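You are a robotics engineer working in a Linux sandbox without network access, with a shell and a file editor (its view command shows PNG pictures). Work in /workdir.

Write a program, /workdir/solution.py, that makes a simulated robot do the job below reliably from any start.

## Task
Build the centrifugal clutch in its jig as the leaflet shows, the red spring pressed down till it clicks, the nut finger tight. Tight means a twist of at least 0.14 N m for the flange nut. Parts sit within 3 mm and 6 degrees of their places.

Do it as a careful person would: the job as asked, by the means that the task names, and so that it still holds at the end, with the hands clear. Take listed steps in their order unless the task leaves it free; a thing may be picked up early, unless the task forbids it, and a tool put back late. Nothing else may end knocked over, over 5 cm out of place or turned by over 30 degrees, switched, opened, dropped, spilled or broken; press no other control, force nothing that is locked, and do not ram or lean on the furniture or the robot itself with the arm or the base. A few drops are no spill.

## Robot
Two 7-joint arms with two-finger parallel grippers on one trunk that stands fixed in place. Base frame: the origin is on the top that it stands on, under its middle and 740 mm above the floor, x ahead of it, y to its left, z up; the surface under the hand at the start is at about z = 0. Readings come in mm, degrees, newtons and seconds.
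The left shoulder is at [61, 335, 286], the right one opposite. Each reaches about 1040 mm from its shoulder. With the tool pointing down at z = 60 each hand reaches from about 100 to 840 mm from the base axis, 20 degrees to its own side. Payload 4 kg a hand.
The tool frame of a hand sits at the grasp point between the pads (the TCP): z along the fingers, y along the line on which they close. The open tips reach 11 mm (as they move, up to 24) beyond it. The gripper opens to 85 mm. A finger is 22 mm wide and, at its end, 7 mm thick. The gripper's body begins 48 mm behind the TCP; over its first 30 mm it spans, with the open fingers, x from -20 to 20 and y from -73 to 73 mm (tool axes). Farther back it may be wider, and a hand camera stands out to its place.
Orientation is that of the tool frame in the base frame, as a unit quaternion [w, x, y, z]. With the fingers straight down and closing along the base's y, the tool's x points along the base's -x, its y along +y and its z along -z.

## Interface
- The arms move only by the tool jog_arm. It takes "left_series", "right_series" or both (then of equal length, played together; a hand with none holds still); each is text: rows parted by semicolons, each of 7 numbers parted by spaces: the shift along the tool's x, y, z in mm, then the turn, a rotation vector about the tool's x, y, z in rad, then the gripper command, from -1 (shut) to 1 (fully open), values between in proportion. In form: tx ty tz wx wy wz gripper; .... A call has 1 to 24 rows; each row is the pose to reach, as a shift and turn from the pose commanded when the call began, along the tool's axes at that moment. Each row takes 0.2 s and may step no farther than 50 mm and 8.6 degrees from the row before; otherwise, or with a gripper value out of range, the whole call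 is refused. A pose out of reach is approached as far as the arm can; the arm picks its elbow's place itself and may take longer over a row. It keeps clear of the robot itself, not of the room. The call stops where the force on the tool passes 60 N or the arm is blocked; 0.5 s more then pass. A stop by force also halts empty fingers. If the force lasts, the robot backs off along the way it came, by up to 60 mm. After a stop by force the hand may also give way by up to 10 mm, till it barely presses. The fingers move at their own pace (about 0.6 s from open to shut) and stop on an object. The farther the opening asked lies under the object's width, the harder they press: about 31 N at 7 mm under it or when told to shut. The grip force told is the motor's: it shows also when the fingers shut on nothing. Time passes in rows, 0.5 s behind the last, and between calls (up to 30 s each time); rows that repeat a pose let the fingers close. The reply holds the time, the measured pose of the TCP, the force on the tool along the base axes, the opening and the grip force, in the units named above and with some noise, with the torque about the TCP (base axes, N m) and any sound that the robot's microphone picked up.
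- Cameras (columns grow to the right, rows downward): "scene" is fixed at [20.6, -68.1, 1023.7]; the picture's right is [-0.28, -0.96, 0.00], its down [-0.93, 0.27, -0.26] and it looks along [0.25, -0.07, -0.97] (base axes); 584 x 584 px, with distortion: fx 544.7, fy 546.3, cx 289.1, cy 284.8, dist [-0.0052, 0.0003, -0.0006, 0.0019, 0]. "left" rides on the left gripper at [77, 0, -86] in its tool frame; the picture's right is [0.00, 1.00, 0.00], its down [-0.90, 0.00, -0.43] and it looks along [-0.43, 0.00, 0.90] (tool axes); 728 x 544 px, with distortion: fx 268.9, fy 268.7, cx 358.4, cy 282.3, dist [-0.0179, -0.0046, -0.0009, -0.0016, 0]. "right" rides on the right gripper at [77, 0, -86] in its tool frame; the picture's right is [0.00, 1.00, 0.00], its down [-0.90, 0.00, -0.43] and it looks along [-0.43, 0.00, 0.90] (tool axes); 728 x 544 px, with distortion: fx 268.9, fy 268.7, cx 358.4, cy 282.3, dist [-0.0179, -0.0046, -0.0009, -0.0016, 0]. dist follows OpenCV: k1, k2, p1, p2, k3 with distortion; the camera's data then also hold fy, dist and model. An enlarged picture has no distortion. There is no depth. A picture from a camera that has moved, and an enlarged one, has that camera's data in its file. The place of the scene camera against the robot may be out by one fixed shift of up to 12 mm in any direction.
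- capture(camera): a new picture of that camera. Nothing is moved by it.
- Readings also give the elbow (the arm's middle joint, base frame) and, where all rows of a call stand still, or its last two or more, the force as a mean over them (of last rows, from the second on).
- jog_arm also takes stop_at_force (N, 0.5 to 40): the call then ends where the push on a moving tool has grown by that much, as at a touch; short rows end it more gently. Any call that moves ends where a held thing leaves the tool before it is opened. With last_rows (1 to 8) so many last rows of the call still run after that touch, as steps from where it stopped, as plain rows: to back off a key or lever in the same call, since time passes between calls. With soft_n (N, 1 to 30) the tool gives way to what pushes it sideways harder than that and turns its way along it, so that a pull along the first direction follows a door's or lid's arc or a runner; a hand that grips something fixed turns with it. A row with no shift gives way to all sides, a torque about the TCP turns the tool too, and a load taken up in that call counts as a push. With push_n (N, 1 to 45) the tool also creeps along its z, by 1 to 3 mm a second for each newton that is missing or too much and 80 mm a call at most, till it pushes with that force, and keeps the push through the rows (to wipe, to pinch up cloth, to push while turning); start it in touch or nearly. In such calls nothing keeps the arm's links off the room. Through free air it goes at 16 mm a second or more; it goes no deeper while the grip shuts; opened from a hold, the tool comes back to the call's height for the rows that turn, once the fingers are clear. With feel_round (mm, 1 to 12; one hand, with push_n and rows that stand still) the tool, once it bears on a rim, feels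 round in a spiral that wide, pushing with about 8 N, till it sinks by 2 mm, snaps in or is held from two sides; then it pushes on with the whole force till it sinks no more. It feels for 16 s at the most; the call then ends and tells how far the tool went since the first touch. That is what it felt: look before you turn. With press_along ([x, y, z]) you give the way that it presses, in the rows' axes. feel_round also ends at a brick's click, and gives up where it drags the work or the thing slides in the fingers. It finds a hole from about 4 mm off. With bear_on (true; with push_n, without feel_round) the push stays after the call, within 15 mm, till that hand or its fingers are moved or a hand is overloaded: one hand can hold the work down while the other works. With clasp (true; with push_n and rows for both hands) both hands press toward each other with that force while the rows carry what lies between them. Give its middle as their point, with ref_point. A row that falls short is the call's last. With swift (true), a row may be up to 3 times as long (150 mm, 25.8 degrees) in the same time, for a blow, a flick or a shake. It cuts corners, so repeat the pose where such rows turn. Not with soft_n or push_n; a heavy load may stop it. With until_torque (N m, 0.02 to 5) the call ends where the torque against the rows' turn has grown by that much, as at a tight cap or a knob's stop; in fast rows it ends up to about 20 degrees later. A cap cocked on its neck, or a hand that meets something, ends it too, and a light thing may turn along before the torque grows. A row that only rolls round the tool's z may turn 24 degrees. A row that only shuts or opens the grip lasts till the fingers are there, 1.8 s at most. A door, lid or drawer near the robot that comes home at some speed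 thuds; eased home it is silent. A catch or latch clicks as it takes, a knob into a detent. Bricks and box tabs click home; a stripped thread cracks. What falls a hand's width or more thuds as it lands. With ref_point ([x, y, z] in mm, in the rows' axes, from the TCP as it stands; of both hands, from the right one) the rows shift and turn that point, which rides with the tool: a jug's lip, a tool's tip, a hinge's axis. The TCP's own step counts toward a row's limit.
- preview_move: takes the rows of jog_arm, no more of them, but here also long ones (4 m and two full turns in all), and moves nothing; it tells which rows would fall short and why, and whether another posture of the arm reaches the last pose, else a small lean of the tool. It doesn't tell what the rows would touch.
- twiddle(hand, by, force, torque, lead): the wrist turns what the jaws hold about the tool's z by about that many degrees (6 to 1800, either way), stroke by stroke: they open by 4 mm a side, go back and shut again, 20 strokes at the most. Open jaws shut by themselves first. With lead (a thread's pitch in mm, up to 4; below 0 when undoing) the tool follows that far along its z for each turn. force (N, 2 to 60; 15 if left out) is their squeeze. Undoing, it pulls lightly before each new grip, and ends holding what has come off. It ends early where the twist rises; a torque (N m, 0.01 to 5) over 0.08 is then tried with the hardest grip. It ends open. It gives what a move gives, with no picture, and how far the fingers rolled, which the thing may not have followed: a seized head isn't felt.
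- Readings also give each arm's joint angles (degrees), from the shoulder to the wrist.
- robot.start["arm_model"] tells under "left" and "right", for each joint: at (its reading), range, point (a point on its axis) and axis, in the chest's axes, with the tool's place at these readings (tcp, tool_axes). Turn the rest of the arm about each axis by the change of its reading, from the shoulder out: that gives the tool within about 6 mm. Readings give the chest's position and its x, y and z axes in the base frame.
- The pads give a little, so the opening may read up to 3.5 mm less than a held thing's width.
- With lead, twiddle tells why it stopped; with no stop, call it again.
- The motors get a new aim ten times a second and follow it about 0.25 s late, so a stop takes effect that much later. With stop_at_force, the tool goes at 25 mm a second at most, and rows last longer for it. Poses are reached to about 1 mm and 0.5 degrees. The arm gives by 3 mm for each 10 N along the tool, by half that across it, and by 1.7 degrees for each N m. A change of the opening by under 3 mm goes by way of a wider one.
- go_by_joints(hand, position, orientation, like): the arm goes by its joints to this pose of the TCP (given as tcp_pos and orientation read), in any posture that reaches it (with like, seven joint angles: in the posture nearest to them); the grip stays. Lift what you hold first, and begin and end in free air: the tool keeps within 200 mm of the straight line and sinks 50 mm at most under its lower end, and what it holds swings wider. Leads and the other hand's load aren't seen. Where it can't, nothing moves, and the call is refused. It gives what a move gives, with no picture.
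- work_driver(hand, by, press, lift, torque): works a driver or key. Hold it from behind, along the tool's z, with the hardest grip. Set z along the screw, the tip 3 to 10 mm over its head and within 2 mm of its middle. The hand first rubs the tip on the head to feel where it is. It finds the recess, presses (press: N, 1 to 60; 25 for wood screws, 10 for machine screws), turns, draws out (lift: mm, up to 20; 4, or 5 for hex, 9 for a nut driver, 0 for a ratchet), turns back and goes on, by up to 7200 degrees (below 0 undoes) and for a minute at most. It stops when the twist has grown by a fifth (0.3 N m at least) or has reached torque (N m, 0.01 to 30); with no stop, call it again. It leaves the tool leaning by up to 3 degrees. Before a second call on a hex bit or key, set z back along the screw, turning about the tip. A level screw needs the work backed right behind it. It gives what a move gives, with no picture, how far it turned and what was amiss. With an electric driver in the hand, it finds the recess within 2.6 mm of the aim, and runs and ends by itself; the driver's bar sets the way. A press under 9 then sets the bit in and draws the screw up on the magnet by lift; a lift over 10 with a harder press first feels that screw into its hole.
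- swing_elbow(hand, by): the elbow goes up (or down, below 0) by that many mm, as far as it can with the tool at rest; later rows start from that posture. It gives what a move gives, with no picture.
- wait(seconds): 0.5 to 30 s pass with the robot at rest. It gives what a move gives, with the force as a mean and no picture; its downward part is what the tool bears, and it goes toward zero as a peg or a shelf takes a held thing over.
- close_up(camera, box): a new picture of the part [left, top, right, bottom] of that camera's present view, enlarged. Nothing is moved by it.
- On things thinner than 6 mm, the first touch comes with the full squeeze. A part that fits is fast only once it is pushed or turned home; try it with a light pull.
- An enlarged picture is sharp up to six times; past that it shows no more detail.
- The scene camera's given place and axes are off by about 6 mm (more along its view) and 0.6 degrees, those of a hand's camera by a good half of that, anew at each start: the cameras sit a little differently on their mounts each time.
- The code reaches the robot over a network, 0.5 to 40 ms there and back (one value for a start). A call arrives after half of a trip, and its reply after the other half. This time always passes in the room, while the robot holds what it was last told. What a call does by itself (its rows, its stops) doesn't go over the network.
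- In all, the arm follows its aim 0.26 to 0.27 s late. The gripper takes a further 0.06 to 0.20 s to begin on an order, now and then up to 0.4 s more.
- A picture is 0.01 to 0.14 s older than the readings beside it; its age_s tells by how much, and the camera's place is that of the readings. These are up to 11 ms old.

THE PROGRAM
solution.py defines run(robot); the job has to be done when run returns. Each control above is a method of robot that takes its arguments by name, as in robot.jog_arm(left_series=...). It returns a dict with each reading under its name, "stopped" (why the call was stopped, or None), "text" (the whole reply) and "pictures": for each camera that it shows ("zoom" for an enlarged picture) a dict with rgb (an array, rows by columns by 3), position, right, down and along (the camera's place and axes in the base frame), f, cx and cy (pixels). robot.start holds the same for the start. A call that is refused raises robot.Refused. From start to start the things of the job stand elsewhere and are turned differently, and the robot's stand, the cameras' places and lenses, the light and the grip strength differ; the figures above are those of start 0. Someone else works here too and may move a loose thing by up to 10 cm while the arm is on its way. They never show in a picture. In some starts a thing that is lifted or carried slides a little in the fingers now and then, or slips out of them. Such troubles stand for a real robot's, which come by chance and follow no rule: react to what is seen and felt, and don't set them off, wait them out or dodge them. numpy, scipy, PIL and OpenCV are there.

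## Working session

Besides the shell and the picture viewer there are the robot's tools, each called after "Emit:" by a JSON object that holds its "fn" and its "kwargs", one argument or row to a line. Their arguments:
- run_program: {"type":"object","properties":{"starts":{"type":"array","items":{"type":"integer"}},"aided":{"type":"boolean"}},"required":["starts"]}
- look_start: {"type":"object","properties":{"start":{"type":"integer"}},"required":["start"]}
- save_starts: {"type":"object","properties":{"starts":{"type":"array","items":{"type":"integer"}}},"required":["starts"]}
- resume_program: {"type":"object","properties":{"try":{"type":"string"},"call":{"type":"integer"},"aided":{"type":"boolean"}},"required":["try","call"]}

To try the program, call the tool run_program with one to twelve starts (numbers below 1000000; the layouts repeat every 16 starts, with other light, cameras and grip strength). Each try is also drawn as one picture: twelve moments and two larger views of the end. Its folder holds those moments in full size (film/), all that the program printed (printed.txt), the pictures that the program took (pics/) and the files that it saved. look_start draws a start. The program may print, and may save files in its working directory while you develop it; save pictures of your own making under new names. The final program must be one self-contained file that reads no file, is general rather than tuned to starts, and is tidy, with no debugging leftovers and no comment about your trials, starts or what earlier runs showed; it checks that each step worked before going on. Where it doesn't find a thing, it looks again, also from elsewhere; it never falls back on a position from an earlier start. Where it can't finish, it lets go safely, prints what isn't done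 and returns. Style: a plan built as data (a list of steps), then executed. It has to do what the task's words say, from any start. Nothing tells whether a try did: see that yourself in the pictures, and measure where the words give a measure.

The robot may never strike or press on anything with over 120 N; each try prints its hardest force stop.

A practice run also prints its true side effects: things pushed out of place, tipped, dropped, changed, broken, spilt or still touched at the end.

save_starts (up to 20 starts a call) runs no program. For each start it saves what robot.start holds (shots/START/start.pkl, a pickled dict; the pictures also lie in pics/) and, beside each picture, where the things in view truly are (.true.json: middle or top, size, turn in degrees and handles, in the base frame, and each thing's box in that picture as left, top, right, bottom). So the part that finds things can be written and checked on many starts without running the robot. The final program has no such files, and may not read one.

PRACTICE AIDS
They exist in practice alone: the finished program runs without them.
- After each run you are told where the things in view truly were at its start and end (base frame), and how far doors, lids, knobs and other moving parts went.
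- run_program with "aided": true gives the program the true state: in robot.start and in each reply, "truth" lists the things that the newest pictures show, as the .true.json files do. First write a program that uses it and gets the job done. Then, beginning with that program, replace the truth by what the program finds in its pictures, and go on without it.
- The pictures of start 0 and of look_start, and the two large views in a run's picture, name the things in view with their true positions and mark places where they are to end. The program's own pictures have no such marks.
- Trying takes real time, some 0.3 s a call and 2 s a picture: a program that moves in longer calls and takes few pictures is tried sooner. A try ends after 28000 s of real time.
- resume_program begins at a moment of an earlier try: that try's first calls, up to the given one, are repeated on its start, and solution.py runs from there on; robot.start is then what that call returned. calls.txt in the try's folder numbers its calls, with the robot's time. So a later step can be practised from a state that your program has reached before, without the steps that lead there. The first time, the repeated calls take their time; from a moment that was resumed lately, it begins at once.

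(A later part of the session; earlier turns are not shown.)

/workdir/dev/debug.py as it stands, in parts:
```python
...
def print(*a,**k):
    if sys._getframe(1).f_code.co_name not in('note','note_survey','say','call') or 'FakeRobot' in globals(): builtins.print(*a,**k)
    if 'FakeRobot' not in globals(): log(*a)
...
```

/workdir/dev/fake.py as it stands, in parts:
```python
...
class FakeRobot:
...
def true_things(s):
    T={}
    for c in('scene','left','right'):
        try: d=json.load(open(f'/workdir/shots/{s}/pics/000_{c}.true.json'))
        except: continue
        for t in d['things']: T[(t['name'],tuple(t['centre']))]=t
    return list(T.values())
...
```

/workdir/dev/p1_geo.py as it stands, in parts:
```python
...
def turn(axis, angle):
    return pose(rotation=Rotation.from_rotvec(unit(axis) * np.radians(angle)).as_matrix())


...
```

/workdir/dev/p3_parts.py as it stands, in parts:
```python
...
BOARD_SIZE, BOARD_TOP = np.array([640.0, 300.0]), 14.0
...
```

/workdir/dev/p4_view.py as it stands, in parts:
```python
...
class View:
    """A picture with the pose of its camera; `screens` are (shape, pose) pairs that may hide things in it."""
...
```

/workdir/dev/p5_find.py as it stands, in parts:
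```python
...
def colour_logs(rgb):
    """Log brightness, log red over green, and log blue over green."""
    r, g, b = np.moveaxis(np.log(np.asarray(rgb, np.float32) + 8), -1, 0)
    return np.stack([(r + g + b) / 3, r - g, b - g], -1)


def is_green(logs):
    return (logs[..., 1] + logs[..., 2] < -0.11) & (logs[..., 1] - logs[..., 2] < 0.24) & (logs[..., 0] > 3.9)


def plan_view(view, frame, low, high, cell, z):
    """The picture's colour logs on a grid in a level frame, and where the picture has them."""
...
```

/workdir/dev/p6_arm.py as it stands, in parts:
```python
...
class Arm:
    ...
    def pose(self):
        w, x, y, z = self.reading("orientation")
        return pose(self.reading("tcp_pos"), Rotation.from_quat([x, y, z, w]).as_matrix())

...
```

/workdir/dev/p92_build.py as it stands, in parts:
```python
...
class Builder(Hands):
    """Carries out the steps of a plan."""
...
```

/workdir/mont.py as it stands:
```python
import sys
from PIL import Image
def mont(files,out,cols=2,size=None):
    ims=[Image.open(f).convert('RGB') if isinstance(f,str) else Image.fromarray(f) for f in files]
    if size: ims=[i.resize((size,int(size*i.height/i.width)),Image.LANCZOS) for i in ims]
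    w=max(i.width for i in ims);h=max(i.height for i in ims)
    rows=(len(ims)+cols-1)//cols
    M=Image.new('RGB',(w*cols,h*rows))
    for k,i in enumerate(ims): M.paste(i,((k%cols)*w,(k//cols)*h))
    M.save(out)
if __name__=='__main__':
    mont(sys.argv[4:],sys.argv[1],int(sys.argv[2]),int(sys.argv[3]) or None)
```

```bash
cd /workdir && cat dev/p2_shape.py dev/p4_view.py dev/debug.py; cat dev/fake.py; cat build.py; ls runs/019_start45/pics | head -30; ls shots
```

```text
# ---------------------------------------------------------------- shapes

def arc(radius, start=0.0, end=360.0, at=(0, 0)):
    whole = abs(end - start) == 360
    count = max(3, int(abs(end - start) / 6))
    return polar(radius, np.linspace(start, end, count, endpoint=not whole)) + at


def rectangle(x0, x1, y0, y1):
    return np.array([[x0, y0], [x1, y0], [x1, y1], [x0, y1]], float)


class Shape:
    """A solid made of prisms along z. It knows its edges, and what it hides from a camera."""

    def __init__(self, spacing=1.0, cell=0.5):
        self.spacing, self.cell = spacing, cell
        self.points, self.tangents = np.zeros((0, 3)), np.zeros((0, 3))
        self.walls, self.prisms, self.hoops = [], [], []
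        self.grid = None

    def prism(self, outline, z0, z1, holes=(), bevel=0.0, foot=True, drawn=True, hollow=False):
        """Adds a prism with a counter-clockwise outline. A hollow one has only edges, one not drawn only bulk."""
        if not hollow:
            self.prisms.append((outline, holes, z0, z1))
        for loop in [outline, *(hole[::-1] for hole in holes)] if drawn else []:
            along = unit(np.roll(loop, -1, 0) - loop)
            before = np.roll(along, 1, 0)
            outward = np.c_[along[:, 1], -along[:, 0]]
            cosine = (along * before).sum(1)
            inward = -(outward + np.roll(outward, 1, 0)) / (1 + cosine[:, None])
            self.walls.append((loop, outward, cosine < 0.8, z0, z1 - bevel))
            self.rim(loop, z1 - bevel)
            if bevel:
                self.rim(loop + bevel * inward, z1)
            if foot:
                self.rim(loop, z0)
        return self

    def cylinder(self, radius, z0, z1, at=(0, 0), bore=0.0, **options):
        return self.prism(arc(radius, at=at), z0, z1, [arc(bore, at=at)] if bore else [], **options)

    def hoop(self, radius, thickness):
        self.hoops.append((radius, thickness / 2))
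        return self.cylinder(radius + thickness / 3, thickness / 6, thickness * 5 / 6,
                             bore=radius - thickness / 3, drawn=False)

    def rim(self, loop, z):
        closed = np.vstack([loop, loop[:1]])
        run = np.r_[0, np.cumsum(np.linalg.norm(np.diff(closed, axis=0), axis=1))]
        count = max(8, int(run[-1] / self.spacing))
        marks = (np.arange(count) + 0.5) * run[-1] / count
        points = np.c_[np.interp(marks, run, closed[:, 0]), np.interp(marks, run, closed[:, 1]), np.full(count, z)]
        along = unit(np.diff(closed, axis=0))[np.searchsorted(run, marks) - 1]
        self.points = np.vstack([self.points, points])
        self.tangents = np.vstack([self.tangents, np.c_[along, np.zeros(count)]])

    def build(self):
        """Fills the grid of cells that tells inside from outside."""
        self.corners = np.vstack([np.c_[outline, np.full(len(outline), z)]
                                  for outline, _, *heights in self.prisms for z in heights])
        self.low, self.high = self.corners.min(0) - 1, self.corners.max(0) + 1
        self.middle = (self.low + self.high) / 2
        self.radius = float(np.linalg.norm(self.corners - self.middle, axis=1).max())
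        size = np.ceil((self.high - self.low) / self.cell).astype(int) + 1
        self.grid = np.zeros(size, bool)
        for outline, holes, z0, z1 in self.prisms:
            layer = np.zeros(size[:2], np.uint8)
            for loop, value in [(outline, 1), *((hole, 0) for hole in holes)]:
                cells = np.round((loop - self.low[:2]) / self.cell * 16).astype(np.int32)
                cv2.fillPoly(layer, [cells[:, ::-1].copy()], value, shift=4)
            layer = cv2.erode(layer, np.ones((3, 3), np.uint8))
            first, last = np.round((np.array([z0, z1]) - self.low[2]) / self.cell).astype(int)
            self.grid[:, :, first + 1:last] |= layer[:, :, None] > 0
        inward = np.cross(Z, self.tangents)
        (below, above), (out_below, out_above) = ([self.contains(self.points + side * inward + up * Z)
                                                   for up in (-1.2, 1.2)] for side in (1.0, -1.0))
        flush = below & above & (out_below == out_above)
        self.points, self.tangents = self.points[~flush], self.tangents[~flush]
        return self

    def inner_points(self):
        return np.argwhere(self.grid[::6, ::6, ::3]) * (6, 6, 3) * self.cell + self.low

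    def contains(self, points):
        cells = np.round((points - self.low) / self.cell).astype(int)
        cells = np.clip(cells, 0, np.array(self.grid.shape) - 1)
        return self.grid[cells[..., 0], cells[..., 1], cells[..., 2]]

    def hides(self, points, eye):
        """Which of the points this solid hides from the eye (all in the solid's own frame)."""
        rays = unit(eye - points)
        with np.errstate(divide="ignore", invalid="ignore"):
            a, b = (self.low - points) / rays, (self.high - points) / rays
        enter = np.maximum(np.nanmax(np.minimum(a, b), 1), 0.3)
        leave = np.nanmin(np.maximum(a, b), 1)
        hidden = np.zeros(len(points), bool)
        hit = leave > enter
        if hit.any():
            steps = enter[hit, None] + np.arange(0, (leave - enter)[hit].max(), 1.6 * self.cell)
            hidden[hit] = self.contains(points[hit, None] + rays[hit, None] * steps[..., None]).any(1)
        return hidden

    def edges(self, eye):
        """Points and directions of the edges and outlines that an eye sees."""
        points, tangents = [self.points], [self.tangents]
        for loop, outward, sharp, z0, z1 in self.walls:
            facing = ((eye[:2] - loop) * outward).sum(1) > 0
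            heights = np.arange(z0 + self.spacing / 2, z1, self.spacing)
            for corner in loop[sharp | (facing != np.roll(facing, 1))]:
                points.append(np.c_[np.tile(corner, (len(heights), 1)), heights])
                tangents.append(np.tile(Z, (len(heights), 1)))
        for radius, half in self.hoops:
            angles = np.arange(0, 360, np.degrees(self.spacing / radius))
            core = np.c_[polar(radius, angles), np.full(len(angles), half)]
            along = np.c_[polar(1, angles + 90), np.zeros(len(angles))]
            across = half * unit(np.cross(along, eye - core))
            points += [core + across, core - across]
            tangents += [along, along]
        points, tangents = np.vstack(points), np.vstack(tangents)
        end_on = np.abs((unit(eye - points) * tangents).sum(1)) > 0.96
        seen = ~self.hides(points, eye) & ~end_on
        return points[seen], tangents[seen]


# ---------------------------------------------------------------- pictures

class View:
    """A picture with the pose of its camera; `screens` are (shape, pose) pairs that may hide things in it."""

    def __init__(self, picture):
        self.rgb = np.ascontiguousarray(picture["rgb"])
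        axes = np.c_[picture["right"], picture["down"], picture["along"]]
        self.told = pose(picture["position"], Rotation.from_matrix(axes).as_matrix())
        self.pose, self.tool = self.told, None
        self.focal = np.array([picture["f"], picture.get("fy", picture["f"])])
        self.centre = np.array([picture["cx"], picture["cy"]])
        self.bend = picture.get("dist", (0, 0))[:2]
        self.size = np.array(self.rgb.shape[1::-1])
        self.screens = []
        self.tones = {}

    @property
    def eye(self):
        return self.pose[:3, 3]

    def project(self, points):
        local = apply(inverse(self.pose), points)
        flat = local[..., :2] / np.maximum(local[..., 2:], 1.0)
        square = np.minimum((flat ** 2).sum(-1, keepdims=True), 4.0)
        return flat * (1 + self.bend[0] * square + self.bend[1] * square ** 2) * self.focal + self.centre

    def shows(self, pixels, margin=2):
        return ((pixels > margin) & (pixels < self.size - 1 - margin)).all(-1)

    def ray(self, pixels):
        flat = (np.asarray(pixels, float) - self.centre) / self.focal
        flat /= 1 + self.bend[0] * (flat ** 2).sum(-1, keepdims=True)
        return unit(np.concatenate([flat, np.ones_like(flat[..., :1])], -1)) @ self.pose[:3, :3].T

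    def at_height(self, pixels, z):
        rays = self.ray(pixels)
        return self.eye + rays * (z - self.eye[2]) / np.minimum(rays[..., 2:], -0.02)

    def scale(self, point):
        """Pixels per mm at a point."""
        return self.focal[0] / max((point - self.eye) @ self.pose[:3, 2], 1.0)

    def tone(self, blur):
        """Log brightness and two log colour ratios; the latter are stressed, as shadows leave them alone."""
        blur = max(0.8, round(blur * 2) / 2)
        if blur not in self.tones:
            r, g, b = cv2.split(np.log(cv2.GaussianBlur(self.rgb.astype(np.float32), (0, 0), blur) + 25))
            self.tones[blur] = cv2.merge([(r + g + b) / 3, 2.0 * (r - g), 1.2 * ((r + g) / 2 - b)])
        return self.tones[blur]

    def sample(self, image, pixels):
        pixels = pixels.astype(np.float32)
        return cv2.remap(image, pixels[..., 0], pixels[..., 1], cv2.INTER_LINEAR, borderMode=cv2.BORDER_REPLICATE)

    def outline(self, shape, where):
        """The shape's visible edges: points in its own frame, their pixels, and the normals in the picture."""
        points, tangents = shape.edges(apply(inverse(where), self.eye))
        world = apply(where, points)
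        pixels = self.project(world)
        seen = self.shows(pixels)
        for screen, place in self.screens:
            back = inverse(place)
            seen &= ~screen.hides(apply(back, world), apply(back, self.eye))
        along = unit(self.project(apply(where, points + 0.1 * tangents)) - pixels)
        return points[seen], pixels[seen], np.c_[along[:, 1], -along[:, 0]][seen]

    def match(self, shape, where, spread):
        """For each edge point of the shape, the edges that the picture has within a few spreads (mm) of it."""
        points, pixels, normals = self.outline(shape, where)
        if len(points) < 5:
            return None
        scale = self.scale(apply(where, shape.middle))
        spread = max(spread * scale, 0.7)
        step = max(0.5, spread / 4)
        offsets = np.arange(-14, 15) * step
        tone = self.tone(max(step, 0.12 * scale))
        line = pixels[:, None] + normals[:, None] * offsets[:, None]
        aside = np.c_[-normals[:, 1], normals[:, 0]][:, None] * max(1.0, 0.4 * scale, step)
        left, middle, right = (self.sample(tone, line + k * aside) for k in (-1, 0, 1))
        profile = (left + middle + right) / 3
        width = max(step, 0.12 * scale, 0.8)
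        across = np.linalg.norm(profile[:, 2:] - profile[:, :-2], axis=2) / (2 * step)
        along = np.linalg.norm(right - left, axis=2)[:, 1:-1] / (2 * norm(aside[0]))
        a, b, c = across[:, :-2], across[:, 1:-1], across[:, 2:]
        contrast = 2.5 * width * np.maximum(b - 1.5 * along[:, 1:-1], 0)
        strength = contrast ** 2 / (contrast ** 2 + 0.12 ** 2) * ((b > a) & (b >= c))
        found = offsets[2:-2] + step * np.clip((a - c) / (2 * (a + c - 2 * b) - 1e-9), -0.5, 0.5)
        return Match(self, points, pixels, normals, found, strength, spread, scale)


@dataclass
class Match:
    view: View
    points: np.ndarray
    pixels: np.ndarray
    normals: np.ndarray
    found: np.ndarray
    strength: np.ndarray
    spread: float
    scale: float

    def moved(self, where):
        """How far each point lies along its normal from where it was looked for."""
        return ((self.view.project(apply(where, self.points)) - self.pixels) * self.normals).sum(1)

    def pull(self, moved):
        """Each point's way to the edges near it, and how much it counts."""
        gap = self.found - moved[:, None]
        weight = self.strength * np.exp(-0.5 * (gap / self.spread) ** 2)
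        total = weight.sum(1)
        return (weight * gap).sum(1) / (total + 1e-9), total / (total + 0.3)

    def support(self):
        """For each point, from 0 to 1, how well an edge of the picture bears it out."""
        return (np.sqrt(self.strength) * np.exp(-0.5 * (self.found / self.spread) ** 2)).max(1)


def settle(values, limits, spreads, matches_at, moved_at):
    """Moves parameters till model edges lie on picture edges; `limits` are their expected sizes."""
    values, limits = np.array(values, float), np.array(limits, float)
    for spread in spreads:
        matches = matches_at(values, spread)
        if not matches:
            break
        moved = moved_at(values, matches)
        nudges = np.eye(len(values)) * np.minimum(limits, 1.0) * 0.01
        slopes = [(np.concatenate(moved_at(values + nudge, matches)) - np.concatenate(moved)) / nudge.max()
                  for nudge in nudges]
        slope = np.array(slopes).T
        cuts = np.cumsum([len(m) for m in moved])[:-1]
        noise = np.concatenate([np.full(len(m.points), 3 * m.spread) for m in matches])
        change = np.zeros(len(values))
        for _ in range(6):
            now = np.split(np.concatenate(moved) + slope @ change, cuts)
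            gap, weight = (np.concatenate(k) for k in zip(*(m.pull(n) for m, n in zip(matches, now))))
            weighted = slope.T * weight / noise ** 2
            change += np.linalg.solve(weighted @ slope + np.diag(limits ** -2.0),
                                      weighted @ gap - (values + change) / limits ** 2)
        values += change
    return values


COARSE, FINE = (2.0, 1.4, 1.0, 0.7), (0.7, 0.5, 0.35, 0.25, 0.18, 0.18)


def fit(shape, where, views, spreads=FINE, shifts=(10, 10, 10), turns=(20, 20, 20), axes=None):
    """Refines a pose in the views. Shifts and turns say how far it may be off, along `axes` or the base's."""
    frame = pose(apply(where, shape.middle), axes)
    local = inverse(frame) @ where

    def placed(values):
        return frame @ twist(values) @ local

    def matches_at(values, spread):
        return [m for m in (view.match(shape, placed(values), spread) for view in views) if m]

    def moved_at(values, matches):
        return [m.moved(placed(values)) for m in matches]

    limits = np.maximum(np.r_[shifts, np.radians(turns)], 1e-5)
    return placed(settle(np.zeros(6), limits, spreads, matches_at, moved_at))


def agreement(shape, where, views, spread=0.3):
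    """From 0 to 1, how much of the shape's outline the pictures show at this pose."""
    matches = [view.match(shape, where, spread) for view in views]
    return float(np.mean([m.support().mean() if m else 0.0 for m in matches]))
import re,traceback
T0=time.time()
import builtins
def log(*a):
    with open('log.txt','a') as f: builtins.print(*a,file=f)
def print(*a,**k):
    if sys._getframe(1).f_code.co_name not in('note','note_survey','say','call') or 'FakeRobot' in globals(): builtins.print(*a,**k)
    if 'FakeRobot' not in globals(): log(*a)
def draw(view,items):
    im=view.rgb.copy()
    for sh,wh in items:
        _,px,_=view.outline(sh,wh)
        for p in px: cv2.circle(im,(int(round(p[0]*16)),int(round(p[1]*16))),14,(0,255,255),-1,cv2.LINE_AA,4)
    return im
def dump(v): return {k:x for k,x in v.__dict__.items() if k not in('tones','screens')}
COUNT=[0];CALLS=[0]
def tdump(t): return (t.part.name,t.where,{p.name:v for p,v in t.likeness.items()})
def state(self):
    room=self.room
    return dict(board=room.board,jig=room.jig,leaflet=room.leaflet,marks=room.marks,things=[tdump(t) for t in room.things],home=[a.home for a in self.arms],corr=[a.correction for a in self.arms],told=[(a.told_mount,a.lever) for a in self.arms],stack=[(p.name,w) for p,w in self.stack],grip=[a.grip for a in self.arms],readings={k:v for k,v in self.link.readings.items() if k not in('pictures','truth')},lens=[{k:(v if k!='rgb' else v.shape) for k,v in a.lens.items()} for a in self.arms])
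def restore(self,S):
    P={p.name:p for p in PARTS};room=self.room
    room.board,room.jig,room.leaflet,room.marks=S['board'],S['jig'],S['leaflet'],S['marks']
    room.things=[Thing(P[n],w,{P[k]:v for k,v in L.items()}) for n,w,L in S['things']]
    for k,a in enumerate(self.arms):
        a.home=S['home'][k];a.correction=S['corr'][k];a.told_mount,a.lever=S['told'][k];a.grip=S['grip'][k]
    self.stack=[(P[n],w) for n,w in S['stack']];room.built=[Thing(p,room.jig@w) for p,w in self.stack]
def note(self,what,part,text,where,views):
    COUNT[0]+=1
    mid=None if where is None else apply(where,part.shape.middle).round(1)
    print(f'{COUNT[0]:3d} c{CALLS[0]} t{time.time()-T0:.0f} {what} {part.name} {text} at',mid,'tilt',None if where is None else round(tilt_of(where),1))
    if not views: return
    ims=[draw(v,[] if where is None else [(part.shape,where)]) for v in views]
    h=min(i.shape[0] for i in ims)
    cv2.imwrite(f'n{COUNT[0]:03d}_{what}_{part.name}.jpg',np.hstack([i[:h] for i in ims])[...,::-1])
    pickle.dump(dict(views=[dump(v) for v in views],where=where,part=part.name,state=state(self)),open(f'n{COUNT[0]:03d}_{what}_{part.name}.pkl','wb'))
def note_survey(self,sights):
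    if not sights: return
    COUNT[0]+=1
    print(f'{COUNT[0]:3d} c{CALLS[0]} t{time.time()-T0:.0f} survey {len(sights)}:','; '.join(f'{t.part.name} {t.likeness[t.part]:.2f} {t.middle.round().astype(int)}' for t in self.room.things if t.likeness[t.part]>0.2))
    ims=[]
    for o in sights:
        v=o.view;im=v.rgb.copy()
        for t in self.room.things:
            p=v.project(t.middle)
            if v.shows(p): cv2.putText(im,f'{t.part.name[:4]}{t.likeness[t.part]:.2f}',(int(p[0])-30,int(p[1])-20),0,0.55,(255,255,0),2)
        ims.append(cv2.resize(im,(728,544)))
    while len(ims)>1 and len(ims)%3: ims.append(ims[0]*0)
    cv2.imwrite(f'n{COUNT[0]:03d}_survey.jpg',np.vstack([np.hstack(ims[k:k+3]) for k in range(0,len(ims),3)])[...,::-1])
    pickle.dump(dict(views=[dump(o.view) for o in sights],state=state(self)),open(f'n{COUNT[0]:03d}_survey.pkl','wb'))
def say(self,*a):
    a=[' | '.join(l for l in x.splitlines() if not re.match(r'(left|right)_(tcp|orient|joint|elbow|gripper|contact)|chest|time_s',l)) if isinstance(x,str) else (np.round(x,2) if isinstance(x,(np.ndarray,float)) else x) for x in a]
    print(*a,f'c{CALLS[0]}')
    if a[0]=='==': pickle.dump(state(self),open(f'state{CALLS[0]:04d}.pkl','wb'))
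Bench.note=note;Bench.note_survey=note_survey;Bench.say=say
_call=Link.call
def call(self,name,**a):
    r=_call(self,name,**a);CALLS[0]+=1
    for l in r['text'].splitlines():
        if 'heard' in l: print('   !!',l,f'c{CALLS[0]}')
    if r.get('stopped') and 'as much as was asked' not in r['stopped']: print('   !!',name,r['stopped'],f'c{CALLS[0]}')
    if name=='preview_move' and 'every row' not in r['text']: print('   !!',r['text'][:200],f'c{CALLS[0]}')
    return r
Link.call=call
import os
os.environ["OMP_NUM_THREADS"]="1";os.environ["OPENBLAS_NUM_THREADS"]="1"
exec(open('/workdir/dev/lib.py').read())
import json
sys.path.insert(0,'/workdir')
from mont import mont
class FakeRobot:
    class Refused(Exception): pass
    def __init__(s,n): s.start=pickle.load(open(f'/workdir/shots/{n}/start.pkl','rb'))
def true_things(s):
    T={}
    for c in('scene','left','right'):
        try: d=json.load(open(f'/workdir/shots/{s}/pics/000_{c}.true.json'))
        except: continue
        for t in d['things']: T[(t['name'],tuple(t['centre']))]=t
    return list(T.values())
def mkview(d):
    v=View.__new__(View);v.__dict__.update(d);v.tones={};v.screens=[];return v
def survey(s):
    f=sorted(glob.glob(f'/workdir/runs/*_start{s}/S.pkl'))[-1]
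    D=pickle.load(open(f,'rb'));D['views']=[mkview(d) for d in D['views']];return D
def draw(view,items):
    im=view.rgb.copy()
    for sh,wh in items:
        _,px,_=view.outline(sh,wh)
        for p in px: cv2.circle(im,(int(round(p[0]*16)),int(round(p[1]*16))),14,(0,255,255),-1,cv2.LINE_AA,4)
    return im
cv2.setNumThreads(1)
exec(open('/workdir/dev/debug.py').read())
def load(f):
    f=glob.glob('/workdir/runs/'+f)[0];D=pickle.load(open(f,'rb'));S=D.get('state',D)
    b=Builder(FakeRobot(int(re.search(r'start(\d+)',f).group(1))%16));b.link.readings.update(S['readings']);restore(b,S)
    if 'views' in D: D['views']=[mkview(d) for d in D['views']]
    return b,D
P={p.name:p for p in PARTS}
STEP={s.part:s for s in PLAN}
"""python3 build.py dev|final [extra.py]  -> solution.py (a snapshot, so that dev files may change during a run)"""
import glob,sys,re
src=''.join(open(f).read() for f in sorted(glob.glob('/workdir/dev/p[0-9]*_*.py')))
if sys.argv[1]=='dev':
    src+='\nimport pickle,time,sys,os\nnp.set_printoptions(precision=2,suppress=True,linewidth=250)\n'+open('/workdir/dev/debug.py').read()
    for f in sys.argv[2:]: src+='\n'+open(f).read()
else:
    src=re.sub(r'^ *(self|builder)\.(say|note|note_survey)\(.*\n','',src,flags=re.M)
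open('/workdir/solution.py','w').write(src)
compile(src,'solution.py','exec')
000_left.json
000_left.png
000_right.json
000_right.png
000_scene.json
000_scene.png
007_zoom.json
007_zoom.png
0
1
10
11
12
13
14
15
2
3
4
5
6
7
8
9
```

```bash
cd /workdir && cat mont.py dev/lib.py && python3 -c "
import cv2,numpy as np
ims=[cv2.imread(f'runs/019_start45/pics/{n}.png') for n in ('000_scene','000_left','000_right','007_zoom')]
ims=[cv2.resize(i,(728,544)) for i in ims]
cv2.imwrite('/tmp/a.png',np.vstack([np.hstack(ims[:2]),np.hstack(ims[2:])]))
"
```

```text
import sys
from PIL import Image
def mont(files,out,cols=2,size=None):
    ims=[Image.open(f).convert('RGB') if isinstance(f,str) else Image.fromarray(f) for f in files]
    if size: ims=[i.resize((size,int(size*i.height/i.width)),Image.LANCZOS) for i in ims]
    w=max(i.width for i in ims);h=max(i.height for i in ims)
    rows=(len(ims)+cols-1)//cols
    M=Image.new('RGB',(w*cols,h*rows))
    for k,i in enumerate(ims): M.paste(i,((k%cols)*w,(k//cols)*h))
    M.save(out)
if __name__=='__main__':
    mont(sys.argv[4:],sys.argv[1],int(sys.argv[2]),int(sys.argv[3]) or None)
import glob,pickle,time,sys,os
for f in sorted(glob.glob('/workdir/dev/p[0-9]*_*.py')): exec(compile(open(f).read(),f,'exec'))
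np.set_printoptions(precision=2,suppress=True,linewidth=200)
def truth(link):
    T={}
    for t in link.readings.get('truth',[]): T.setdefault(t['name'].split()[-1],[]).append(np.array(t['centre']))
    return T
def aimcam(A,P,yaw,tilt,dist):
    t=turn(Z,yaw)@turn(Y,tilt)@DOWN
    c=(t@A.mount)
    t[:3,3]=np.array(P)-c[:3,2]*dist-c[:3,3]
    return t
```

View /tmp/a.png

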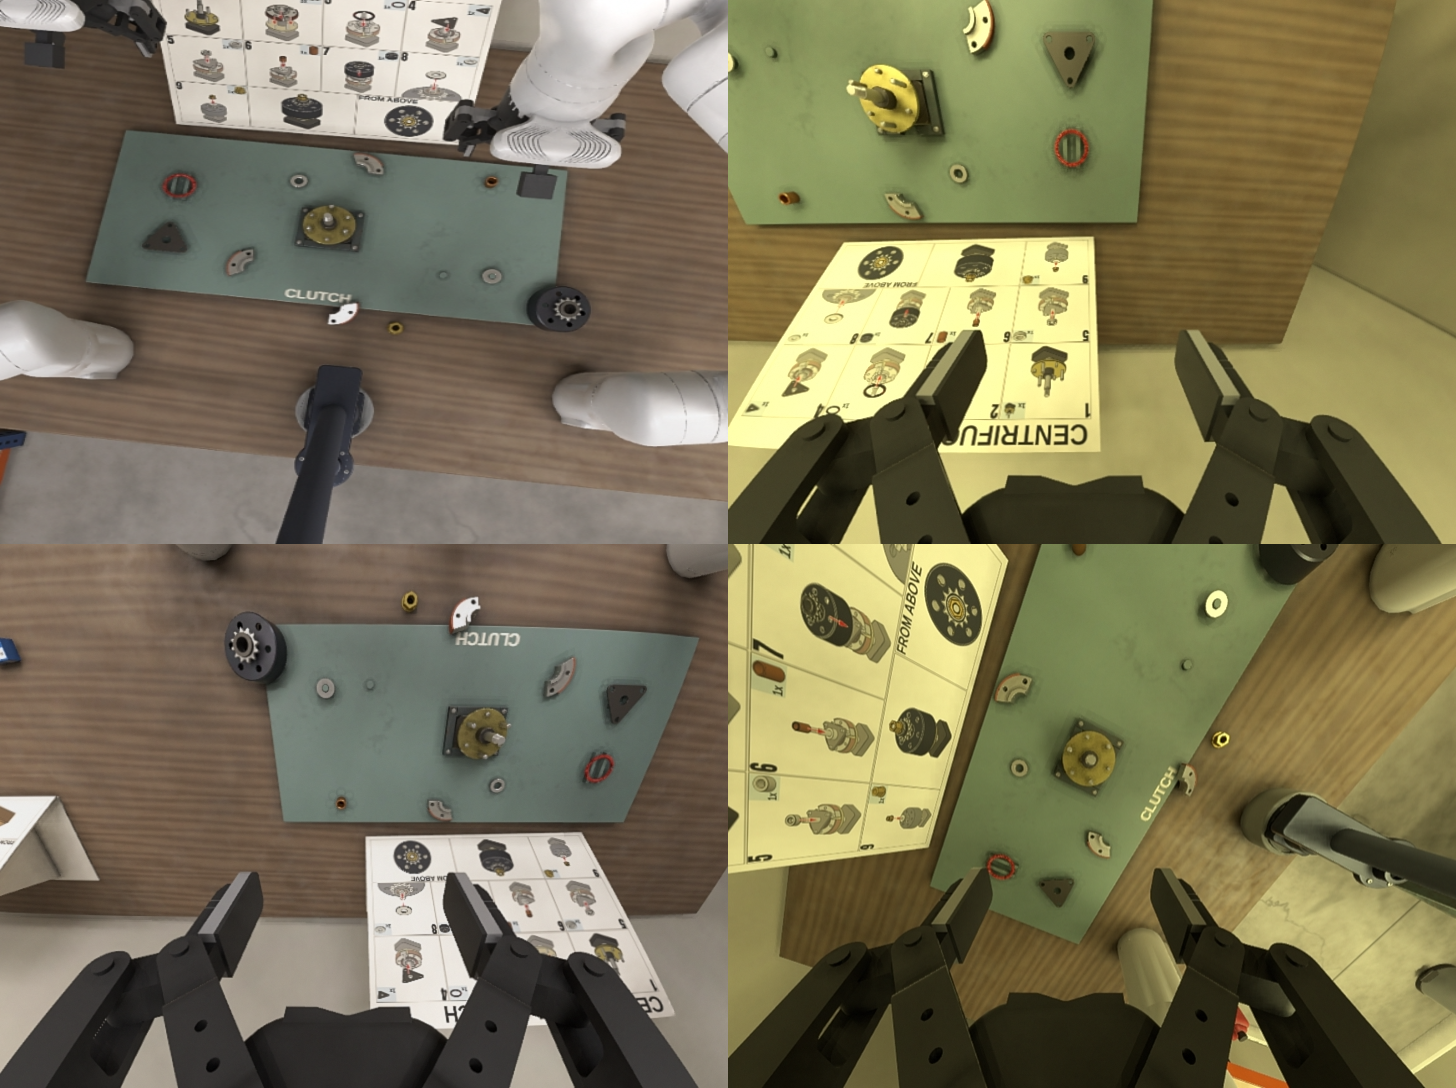

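Emit:
{"fn": "save_starts", "kwargs": {
  "starts": [1000,1001,1002,1003,1004,1005,1006,1007,1008,1009,1010,1011,1012,1013,1014,1015,1016,1017,1018,1019]
}}

```text
shots/1000: start.pkl, pics/000_scene.true.json, pics/000_right.true.json, pics/000_left.true.json
shots/1001: start.pkl, pics/000_scene.true.json, pics/000_right.true.json, pics/000_left.true.json
shots/1002: start.pkl, pics/000_scene.true.json, pics/000_right.true.json, pics/000_left.true.json
shots/1003: start.pkl, pics/000_scene.true.json, pics/000_right.true.json, pics/000_left.true.json
shots/1004: start.pkl, pics/000_scene.true.json, pics/000_right.true.json, pics/000_left.true.json
shots/1005: start.pkl, pics/000_scene.true.json, pics/000_right.true.json, pics/000_left.true.json
shots/1006: start.pkl, pics/000_scene.true.json, pics/000_right.true.json, pics/000_left.true.json
shots/1007: start.pkl, pics/000_scene.true.json, pics/000_right.true.json, pics/000_left.true.json
shots/1008: start.pkl, pics/000_scene.true.json, pics/000_right.true.json, pics/000_left.true.json
shots/1009: start.pkl, pics/000_scene.true.json, pics/000_right.true.json, pics/000_left.true.json
shots/1010: start.pkl, pics/000_scene.true.json, pics/000_right.true.json, pics/000_left.true.json
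shots/1011: start.pkl, pics/000_scene.true.json, pics/000_right.true.json, pics/000_left.true.json
shots/1012: start.pkl, pics/000_scene.true.json, pics/000_right.true.json, pics/000_left.true.json
shots/1013: start.pkl, pics/000_scene.true.json, pics/000_right.true.json, pics/000_left.true.json
shots/1014: start.pkl, pics/000_scene.true.json, pics/000_right.true.json, pics/000_left.true.json
shots/1015: start.pkl, pics/000_scene.true.json, pics/000_right.true.json, pics/000_left.true.json
shots/1016: start.pkl, pics/000_scene.true.json, pics/000_right.true.json, pics/000_left.true.json
shots/1017: start.pkl, pics/000_scene.true.json, pics/000_right.true.json, pics/000_left.true.json
shots/1018: start.pkl, pics/000_scene.true.json, pics/000_right.true.json, pics/000_left.true.json
shots/1019: start.pkl, pics/000_scene.true.json, pics/000_right.true.json, pics/000_left.true.json
```

Emit:
{"fn": "save_starts", "kwargs": {
  "starts": [1020,1021,1022,1023,1024,1025,1026,1027,1028,1029,1030,1031,1032,1033,1034,1035,1036,1037,1038,45]
}}

```text
shots/1020: start.pkl, pics/000_scene.true.json, pics/000_right.true.json, pics/000_left.true.json
shots/1021: start.pkl, pics/000_scene.true.json, pics/000_right.true.json, pics/000_left.true.json
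shots/1022: start.pkl, pics/000_scene.true.json, pics/000_right.true.json, pics/000_left.true.json
shots/1023: start.pkl, pics/000_scene.true.json, pics/000_right.true.json, pics/000_left.true.json
shots/1024: start.pkl, pics/000_scene.true.json, pics/000_right.true.json, pics/000_left.true.json
shots/1025: start.pkl, pics/000_scene.true.json, pics/000_right.true.json, pics/000_left.true.json
shots/1026: start.pkl, pics/000_scene.true.json, pics/000_right.true.json, pics/000_left.true.json
shots/1027: start.pkl, pics/000_scene.true.json, pics/000_right.true.json, pics/000_left.true.json
shots/1028: start.pkl, pics/000_scene.true.json, pics/000_right.true.json, pics/000_left.true.json
shots/1029: start.pkl, pics/000_scene.true.json, pics/000_right.true.json, pics/000_left.true.json
shots/1030: start.pkl, pics/000_scene.true.json, pics/000_right.true.json, pics/000_left.true.json
shots/1031: start.pkl, pics/000_scene.true.json, pics/000_right.true.json, pics/000_left.true.json
shots/1032: start.pkl, pics/000_scene.true.json, pics/000_right.true.json, pics/000_left.true.json
shots/1033: start.pkl, pics/000_scene.true.json, pics/000_right.true.json, pics/000_left.true.json
shots/1034: start.pkl, pics/000_scene.true.json, pics/000_right.true.json, pics/000_left.true.json
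shots/1035: start.pkl, pics/000_scene.true.json, pics/000_right.true.json, pics/000_left.true.json
shots/1036: start.pkl, pics/000_scene.true.json, pics/000_right.true.json, pics/000_left.true.json
shots/1037: start.pkl, pics/000_scene.true.json, pics/000_right.true.json, pics/000_left.true.json
shots/1038: start.pkl, pics/000_scene.true.json, pics/000_right.true.json, pics/000_left.true.json
shots/45: start.pkl, pics/000_scene.true.json, pics/000_right.true.json, pics/000_left.true.json
```

```bash
cd /workdir && cat dev/layout.py; python3 -c "
import cv2,numpy as np,glob,os
S=sorted(int(s) for s in os.listdir('shots'))
S=[s for s in S if s>=45]
for c in ('scene','left','right'):
    ims=[cv2.resize(cv2.imread(f'shots/{s}/pics/000_{c}.png'),(200,160),interpolation=cv2.INTER_AREA) for s in S]
    for i,s in zip(ims,S): cv2.putText(i,str(s),(2,14),0,0.5,(0,0,255),1)
    cv2.imwrite(f'/tmp/{c}.jpg',np.vstack([np.hstack(ims[k:k+8]) for k in range(0,40,8)]))
cv2.imwrite('/tmp/a.jpg',np.vstack([cv2.imread(f'/tmp/{c}.jpg') for c in ('scene','left')]))
"
```

```text
exec(open('/workdir/dev/fake.py').read())
NAMES={'shoe':SHOE,'spring':SPRING,'cover':COVER,'spacer':SPACER,'bush':BUSH,'drum':DRUM,'washer':WASHER,'nut':NUT}
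def layout(s):
    b=Builder(FakeRobot(s));r=b.room;T=true_things(s);D=survey(s) if glob.glob(f'/workdir/runs/*_start{s}/S.pkl') else None
    g=lambda n:[t for t in T if t['name'].split()[-1]==n]
    t=g('board')[0];r.board=pose((*t['centre'][:2],0))@turn(Z,t['yaw'])
    t=g('plate')[0];r.jig=pose((*t['centre'][:2],14))@turn(Z,t['yaw'])
    if D: r.jig=D['jig']
    t=g('leaflet')[0];r.leaflet=pose((*t['centre'][:2],0))@turn(Z,t['yaw'])@shift(y=-96.5)
    for arm in b.arms:
        for bearing in arm.sense*np.array([25,10,0,-10,-20]):
            arm.home=tool_pose((*arm.shoulder[:2]+polar(300,bearing),345),bearing+90*arm.sense)
            if r.clearance(arm,arm.home,OPEN)>5: break
    seen=[]
    for n,p in NAMES.items():
        for t in g(n):
            if any(norm(np.array(t['centre'])-c)<5 for c in seen): continue
            seen.append(np.array(t['centre']))
            w=pose(t['centre'])@turn(Z,t['yaw'])@shift(*-p.shape.middle);th=Thing(p,w);th.true=t;r.things.append(th)
    r.marks=np.array([t.middle[:2] for t in r.things])
    return b
```

View /tmp/a.jpg

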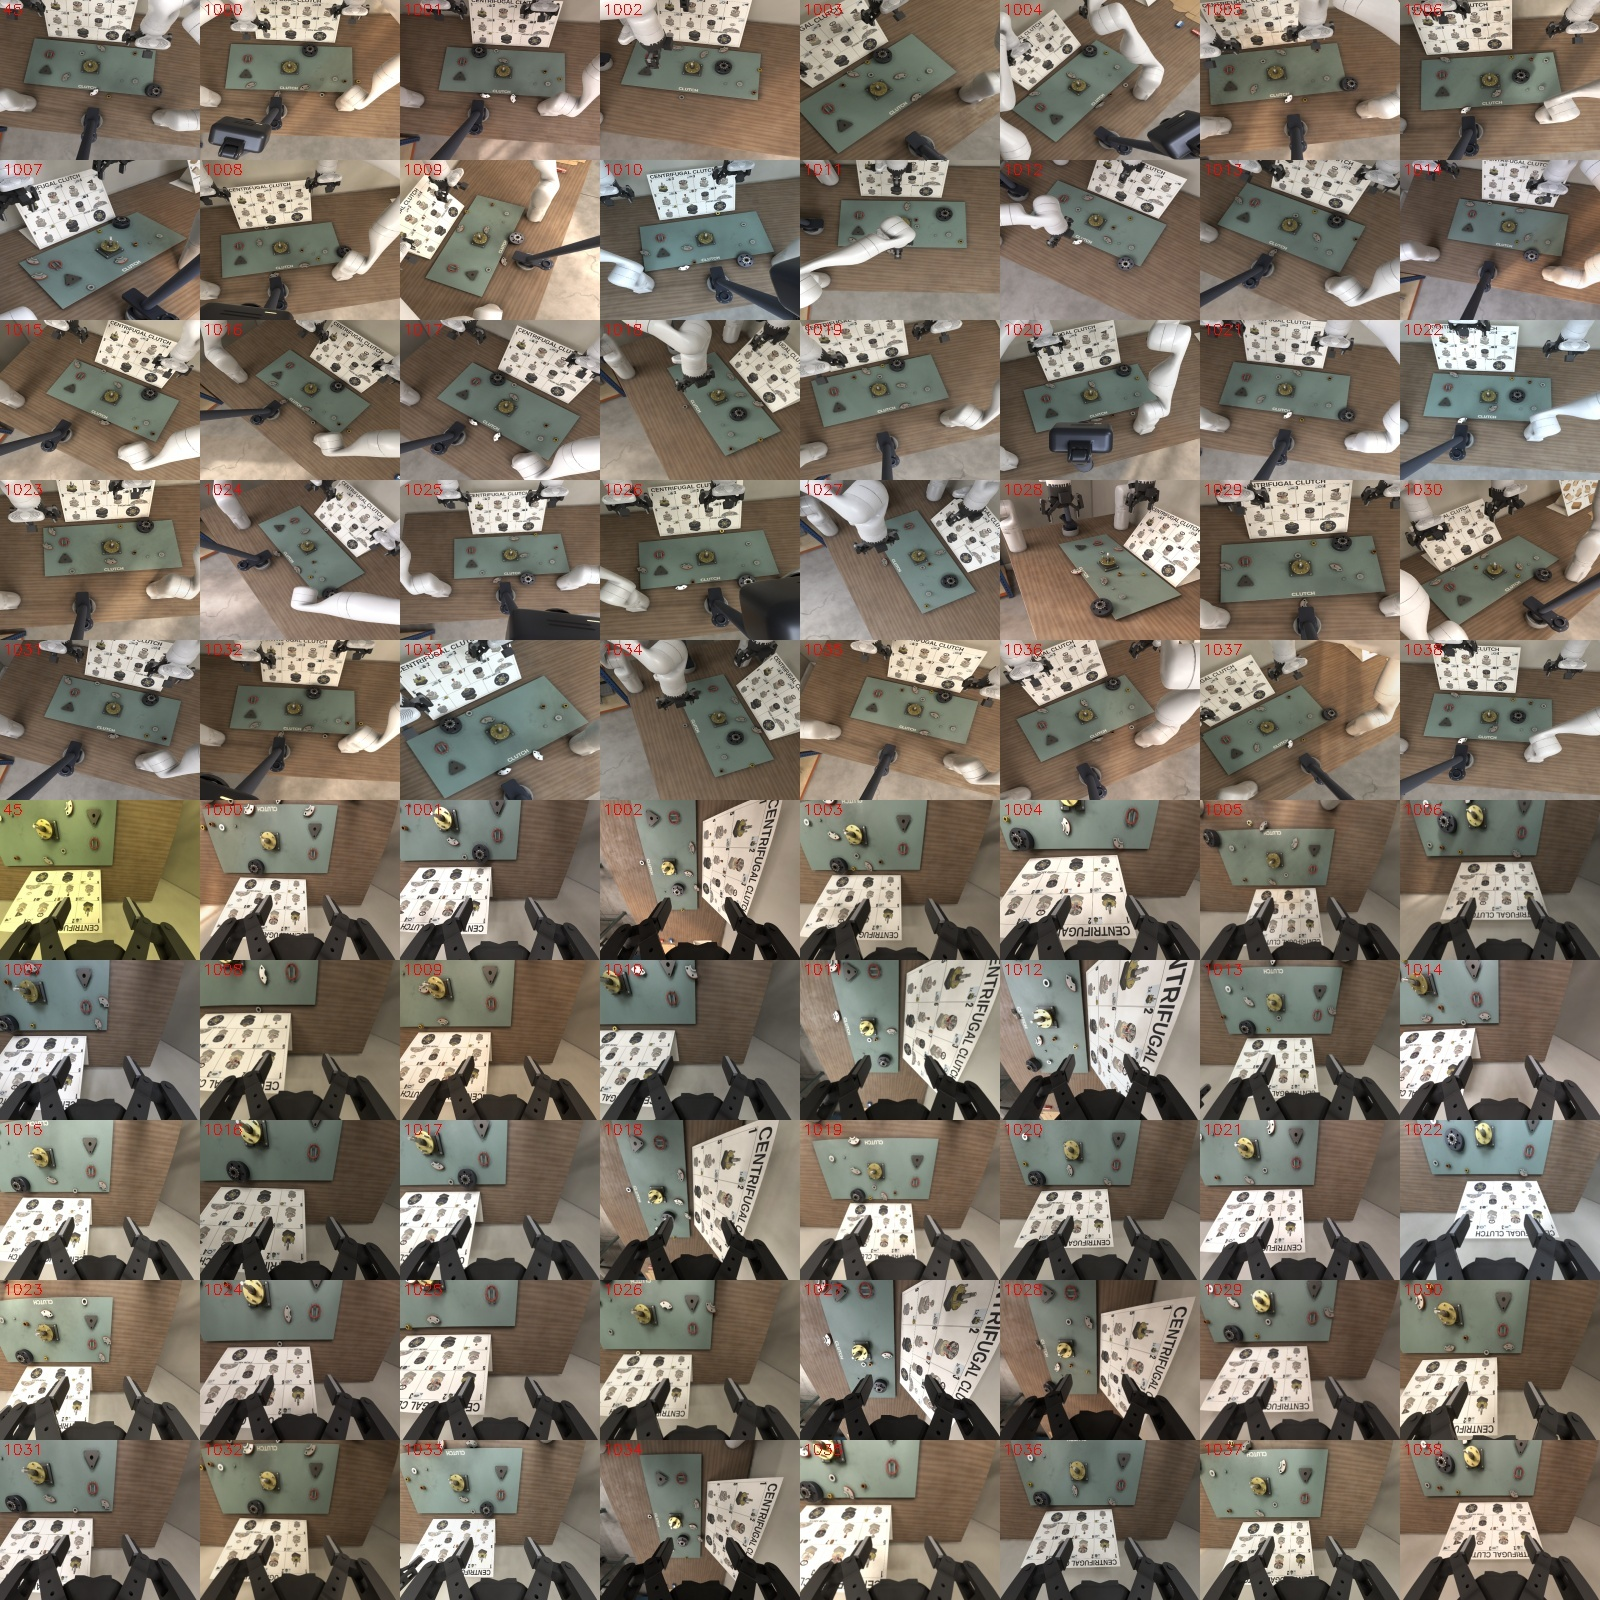

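```bash
cd /workdir && cat > /tmp/c.py <<'E'
exec(open('/workdir/dev/fake.py').read())
S=sorted(int(s) for s in os.listdir('shots'))
R=[]
for s in S:
    T=true_things(s);t=[t for t in T if t['name'].split()[-1]=='board'][0]
    board=pose((*t['centre'][:2],0))@turn(Z,t['yaw'])
    b=Builder(FakeRobot(s))
    for c in('scene','left','right'):
        v=View(b.link.readings['pictures'][c])
        if c!='scene': v.tool=b.arms[c=='right'].pose
        _,logs,seen=plan_view(v,board,-BOARD_SIZE/2,BOARD_SIZE/2,4,BOARD_TOP)
        if seen.sum()<500: continue
        med=np.median(logs[seen],0)
        g=logs[seen&is_green(logs)]
        L=colour_logs(cv2.resize(v.rgb,None,fx=.25,fy=.25,interpolation=cv2.INTER_AREA)).reshape(-1,3)
        gw=L.mean(0);gm=np.median(L,0)
        br=L[L[:,0]>np.percentile(L[:,0],90)].mean(0)
        dk=L[L[:,0]<np.percentile(L[:,0],10)].mean(0)
        lap=np.median(np.abs(cv2.Laplacian(v.rgb[...,1].astype(np.float32),-1)))
        R.append((s,c,len(g)/seen.sum(),med,gw,br,dk,lap))
for k,n in((3,'board'),(4,'greyworld'),(5,'bright'),(6,'dark')):
    A=np.array([r[k] for r in R]);B=np.array([r[3] for r in R])
    print(n,A.mean(0),A.std(0),A.min(0),A.max(0),' board-minus:',(B-A).mean(0),(B-A).std(0),(B-A).min(0),(B-A).max(0))
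for r in sorted(R,key=lambda r:r[2])[:14]: print(*r)
print(np.sort([r[7] for r in R]))
E
python3 /tmp/c.py
```

```text
board [ 4.79 -0.09 -0.09] [0.12 0.04 0.05] [ 4.38 -0.23 -0.45] [5.12 0.   0.01]  board-minus: [0. 0. 0.] [0. 0. 0.] [0. 0. 0.] [0. 0. 0.]
greyworld [ 4.67  0.07 -0.12] [0.11 0.04 0.05] [ 4.35 -0.09 -0.48] [ 4.95  0.16 -0.02]  board-minus: [ 0.11 -0.16  0.03] [0.11 0.02 0.01] [-0.13 -0.2  -0.01] [ 0.3  -0.1   0.06]
bright [ 5.41  0.03 -0.06] [0.08 0.03 0.04] [ 5.12 -0.09 -0.38] [5.56 0.12 0.02]  board-minus: [-0.63 -0.12 -0.03] [0.08 0.02 0.02] [-0.8  -0.17 -0.12] [-0.38 -0.01  0.01]
dark [ 3.75  0.07 -0.08] [0.28 0.04 0.05] [ 3.06 -0.1  -0.48] [4.29 0.18 0.08]  board-minus: [ 1.03 -0.16 -0.01] [0.3  0.03 0.03] [ 0.52 -0.27 -0.09] [ 1.68 -0.11  0.09]
45 left 0.0 [ 4.87 -0.08 -0.45] [ 4.67  0.05 -0.48] [ 5.43  0.01 -0.38] [ 3.68  0.05 -0.48] 3.0
1012 left 0.22744470314318976 [ 5.1  -0.07 -0.03] [ 4.8   0.03 -0.05] [ 5.48  0.01 -0.01] [ 3.48  0.05 -0.05] 3.0
1027 left 0.4319686528847453 [ 4.99 -0.08 -0.03] [ 4.72  0.04 -0.06] [ 5.48  0.03 -0.03] [ 3.39  0.05 -0.05] 3.0
1014 left 0.574033452152454 [ 5.   -0.09 -0.03] [ 4.75  0.06 -0.06] [ 5.51  0.01 -0.01] [ 3.83  0.07 -0.03] 3.0
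10 scene 0.6119166666666667 [ 4.81 -0.09 -0.08] [ 4.77  0.08 -0.12] [ 5.39  0.02 -0.03] [ 4.08  0.12 -0.15] 3.0
1028 left 0.6123516651780018 [ 4.77 -0.03 -0.09] [ 4.51  0.09 -0.11] [ 5.34  0.07 -0.07] [ 3.15  0.1  -0.09] 3.0
1002 left 0.6488864142538976 [ 4.93 -0.04 -0.08] [ 4.7   0.09 -0.12] [ 5.41  0.07 -0.08] [ 3.31  0.1  -0.1 ] 3.0
1001 left 0.6580843273886855 [ 4.93 -0.08 -0.04] [ 4.69  0.06 -0.08] [ 5.54  0.01 -0.02] [ 3.78  0.05 -0.04] 3.0
1012 scene 0.68825 [ 4.83 -0.1  -0.05] [ 4.79  0.09 -0.09] [ 5.41  0.03 -0.01] [ 4.13  0.13 -0.11] 3.0
1018 scene 0.7105 [ 4.71 -0.11 -0.1 ] [ 4.72  0.07 -0.13] [ 5.37  0.03 -0.06] [ 4.03  0.09 -0.14] 3.0
1011 scene 0.71325 [ 4.76 -0.12 -0.08] [ 4.79  0.06 -0.11] [ 5.42  0.01 -0.03] [ 4.08  0.11 -0.15] 3.0
1021 left 0.7139204254883911 [ 4.97 -0.08 -0.05] [ 4.76  0.06 -0.07] [ 5.54  0.02 -0.01] [ 3.79  0.05 -0.01] 3.0
1007 left 0.7281944924530476 [ 4.84 -0.14  0.  ] [ 4.63  0.02 -0.04] [5.48 0.   0.01] [ 3.69  0.01 -0.  ] 3.0
1029 left 0.7548584706379383 [ 4.8  -0.05 -0.08] [ 4.61  0.09 -0.11] [ 5.45  0.06 -0.05] [ 3.67  0.08 -0.05] 3.0
[2. 2. 2. 2. 2. 2. 2. 2. 2. 2. 2. 2. 3. 3. 3. 3. 3. 3. 3. 3. 3. 3. 3. 3. 3. 3. 3. 3. 3. 3. 3. 3. 3. 3. 3. 3. 3. 3. 3. 3. 3. 3. 3. 3. 3. 3. 3. 3. 3. 3. 3. 3. 3. 3. 3. 3. 3. 3. 3. 3. 3. 3. 3. 3. 3. 3.
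 3. 3. 3. 3. 3. 3. 3. 3. 3. 3. 3. 3. 3. 3. 3. 3. 3. 3. 3. 3. 3. 3. 3. 3. 3. 3. 3. 3. 3. 3. 3. 3. 3. 3. 3. 3. 3. 3. 3. 3. 3. 3. 3. 3. 3. 3. 3. 3. 3. 3. 3. 3. 3. 3. 3. 3. 3. 3. 3. 3. 3. 3. 3. 3. 3. 3.
 3. 3. 3. 3. 3. 3. 3. 3. 3. 3. 3. 3. 3. 3. 3. 3. 3. 3. 3. 3. 3. 3. 3. 3. 3. 3. 3. 3. 3. 3. 3. 3. 3. 3. 3. 3.]
```

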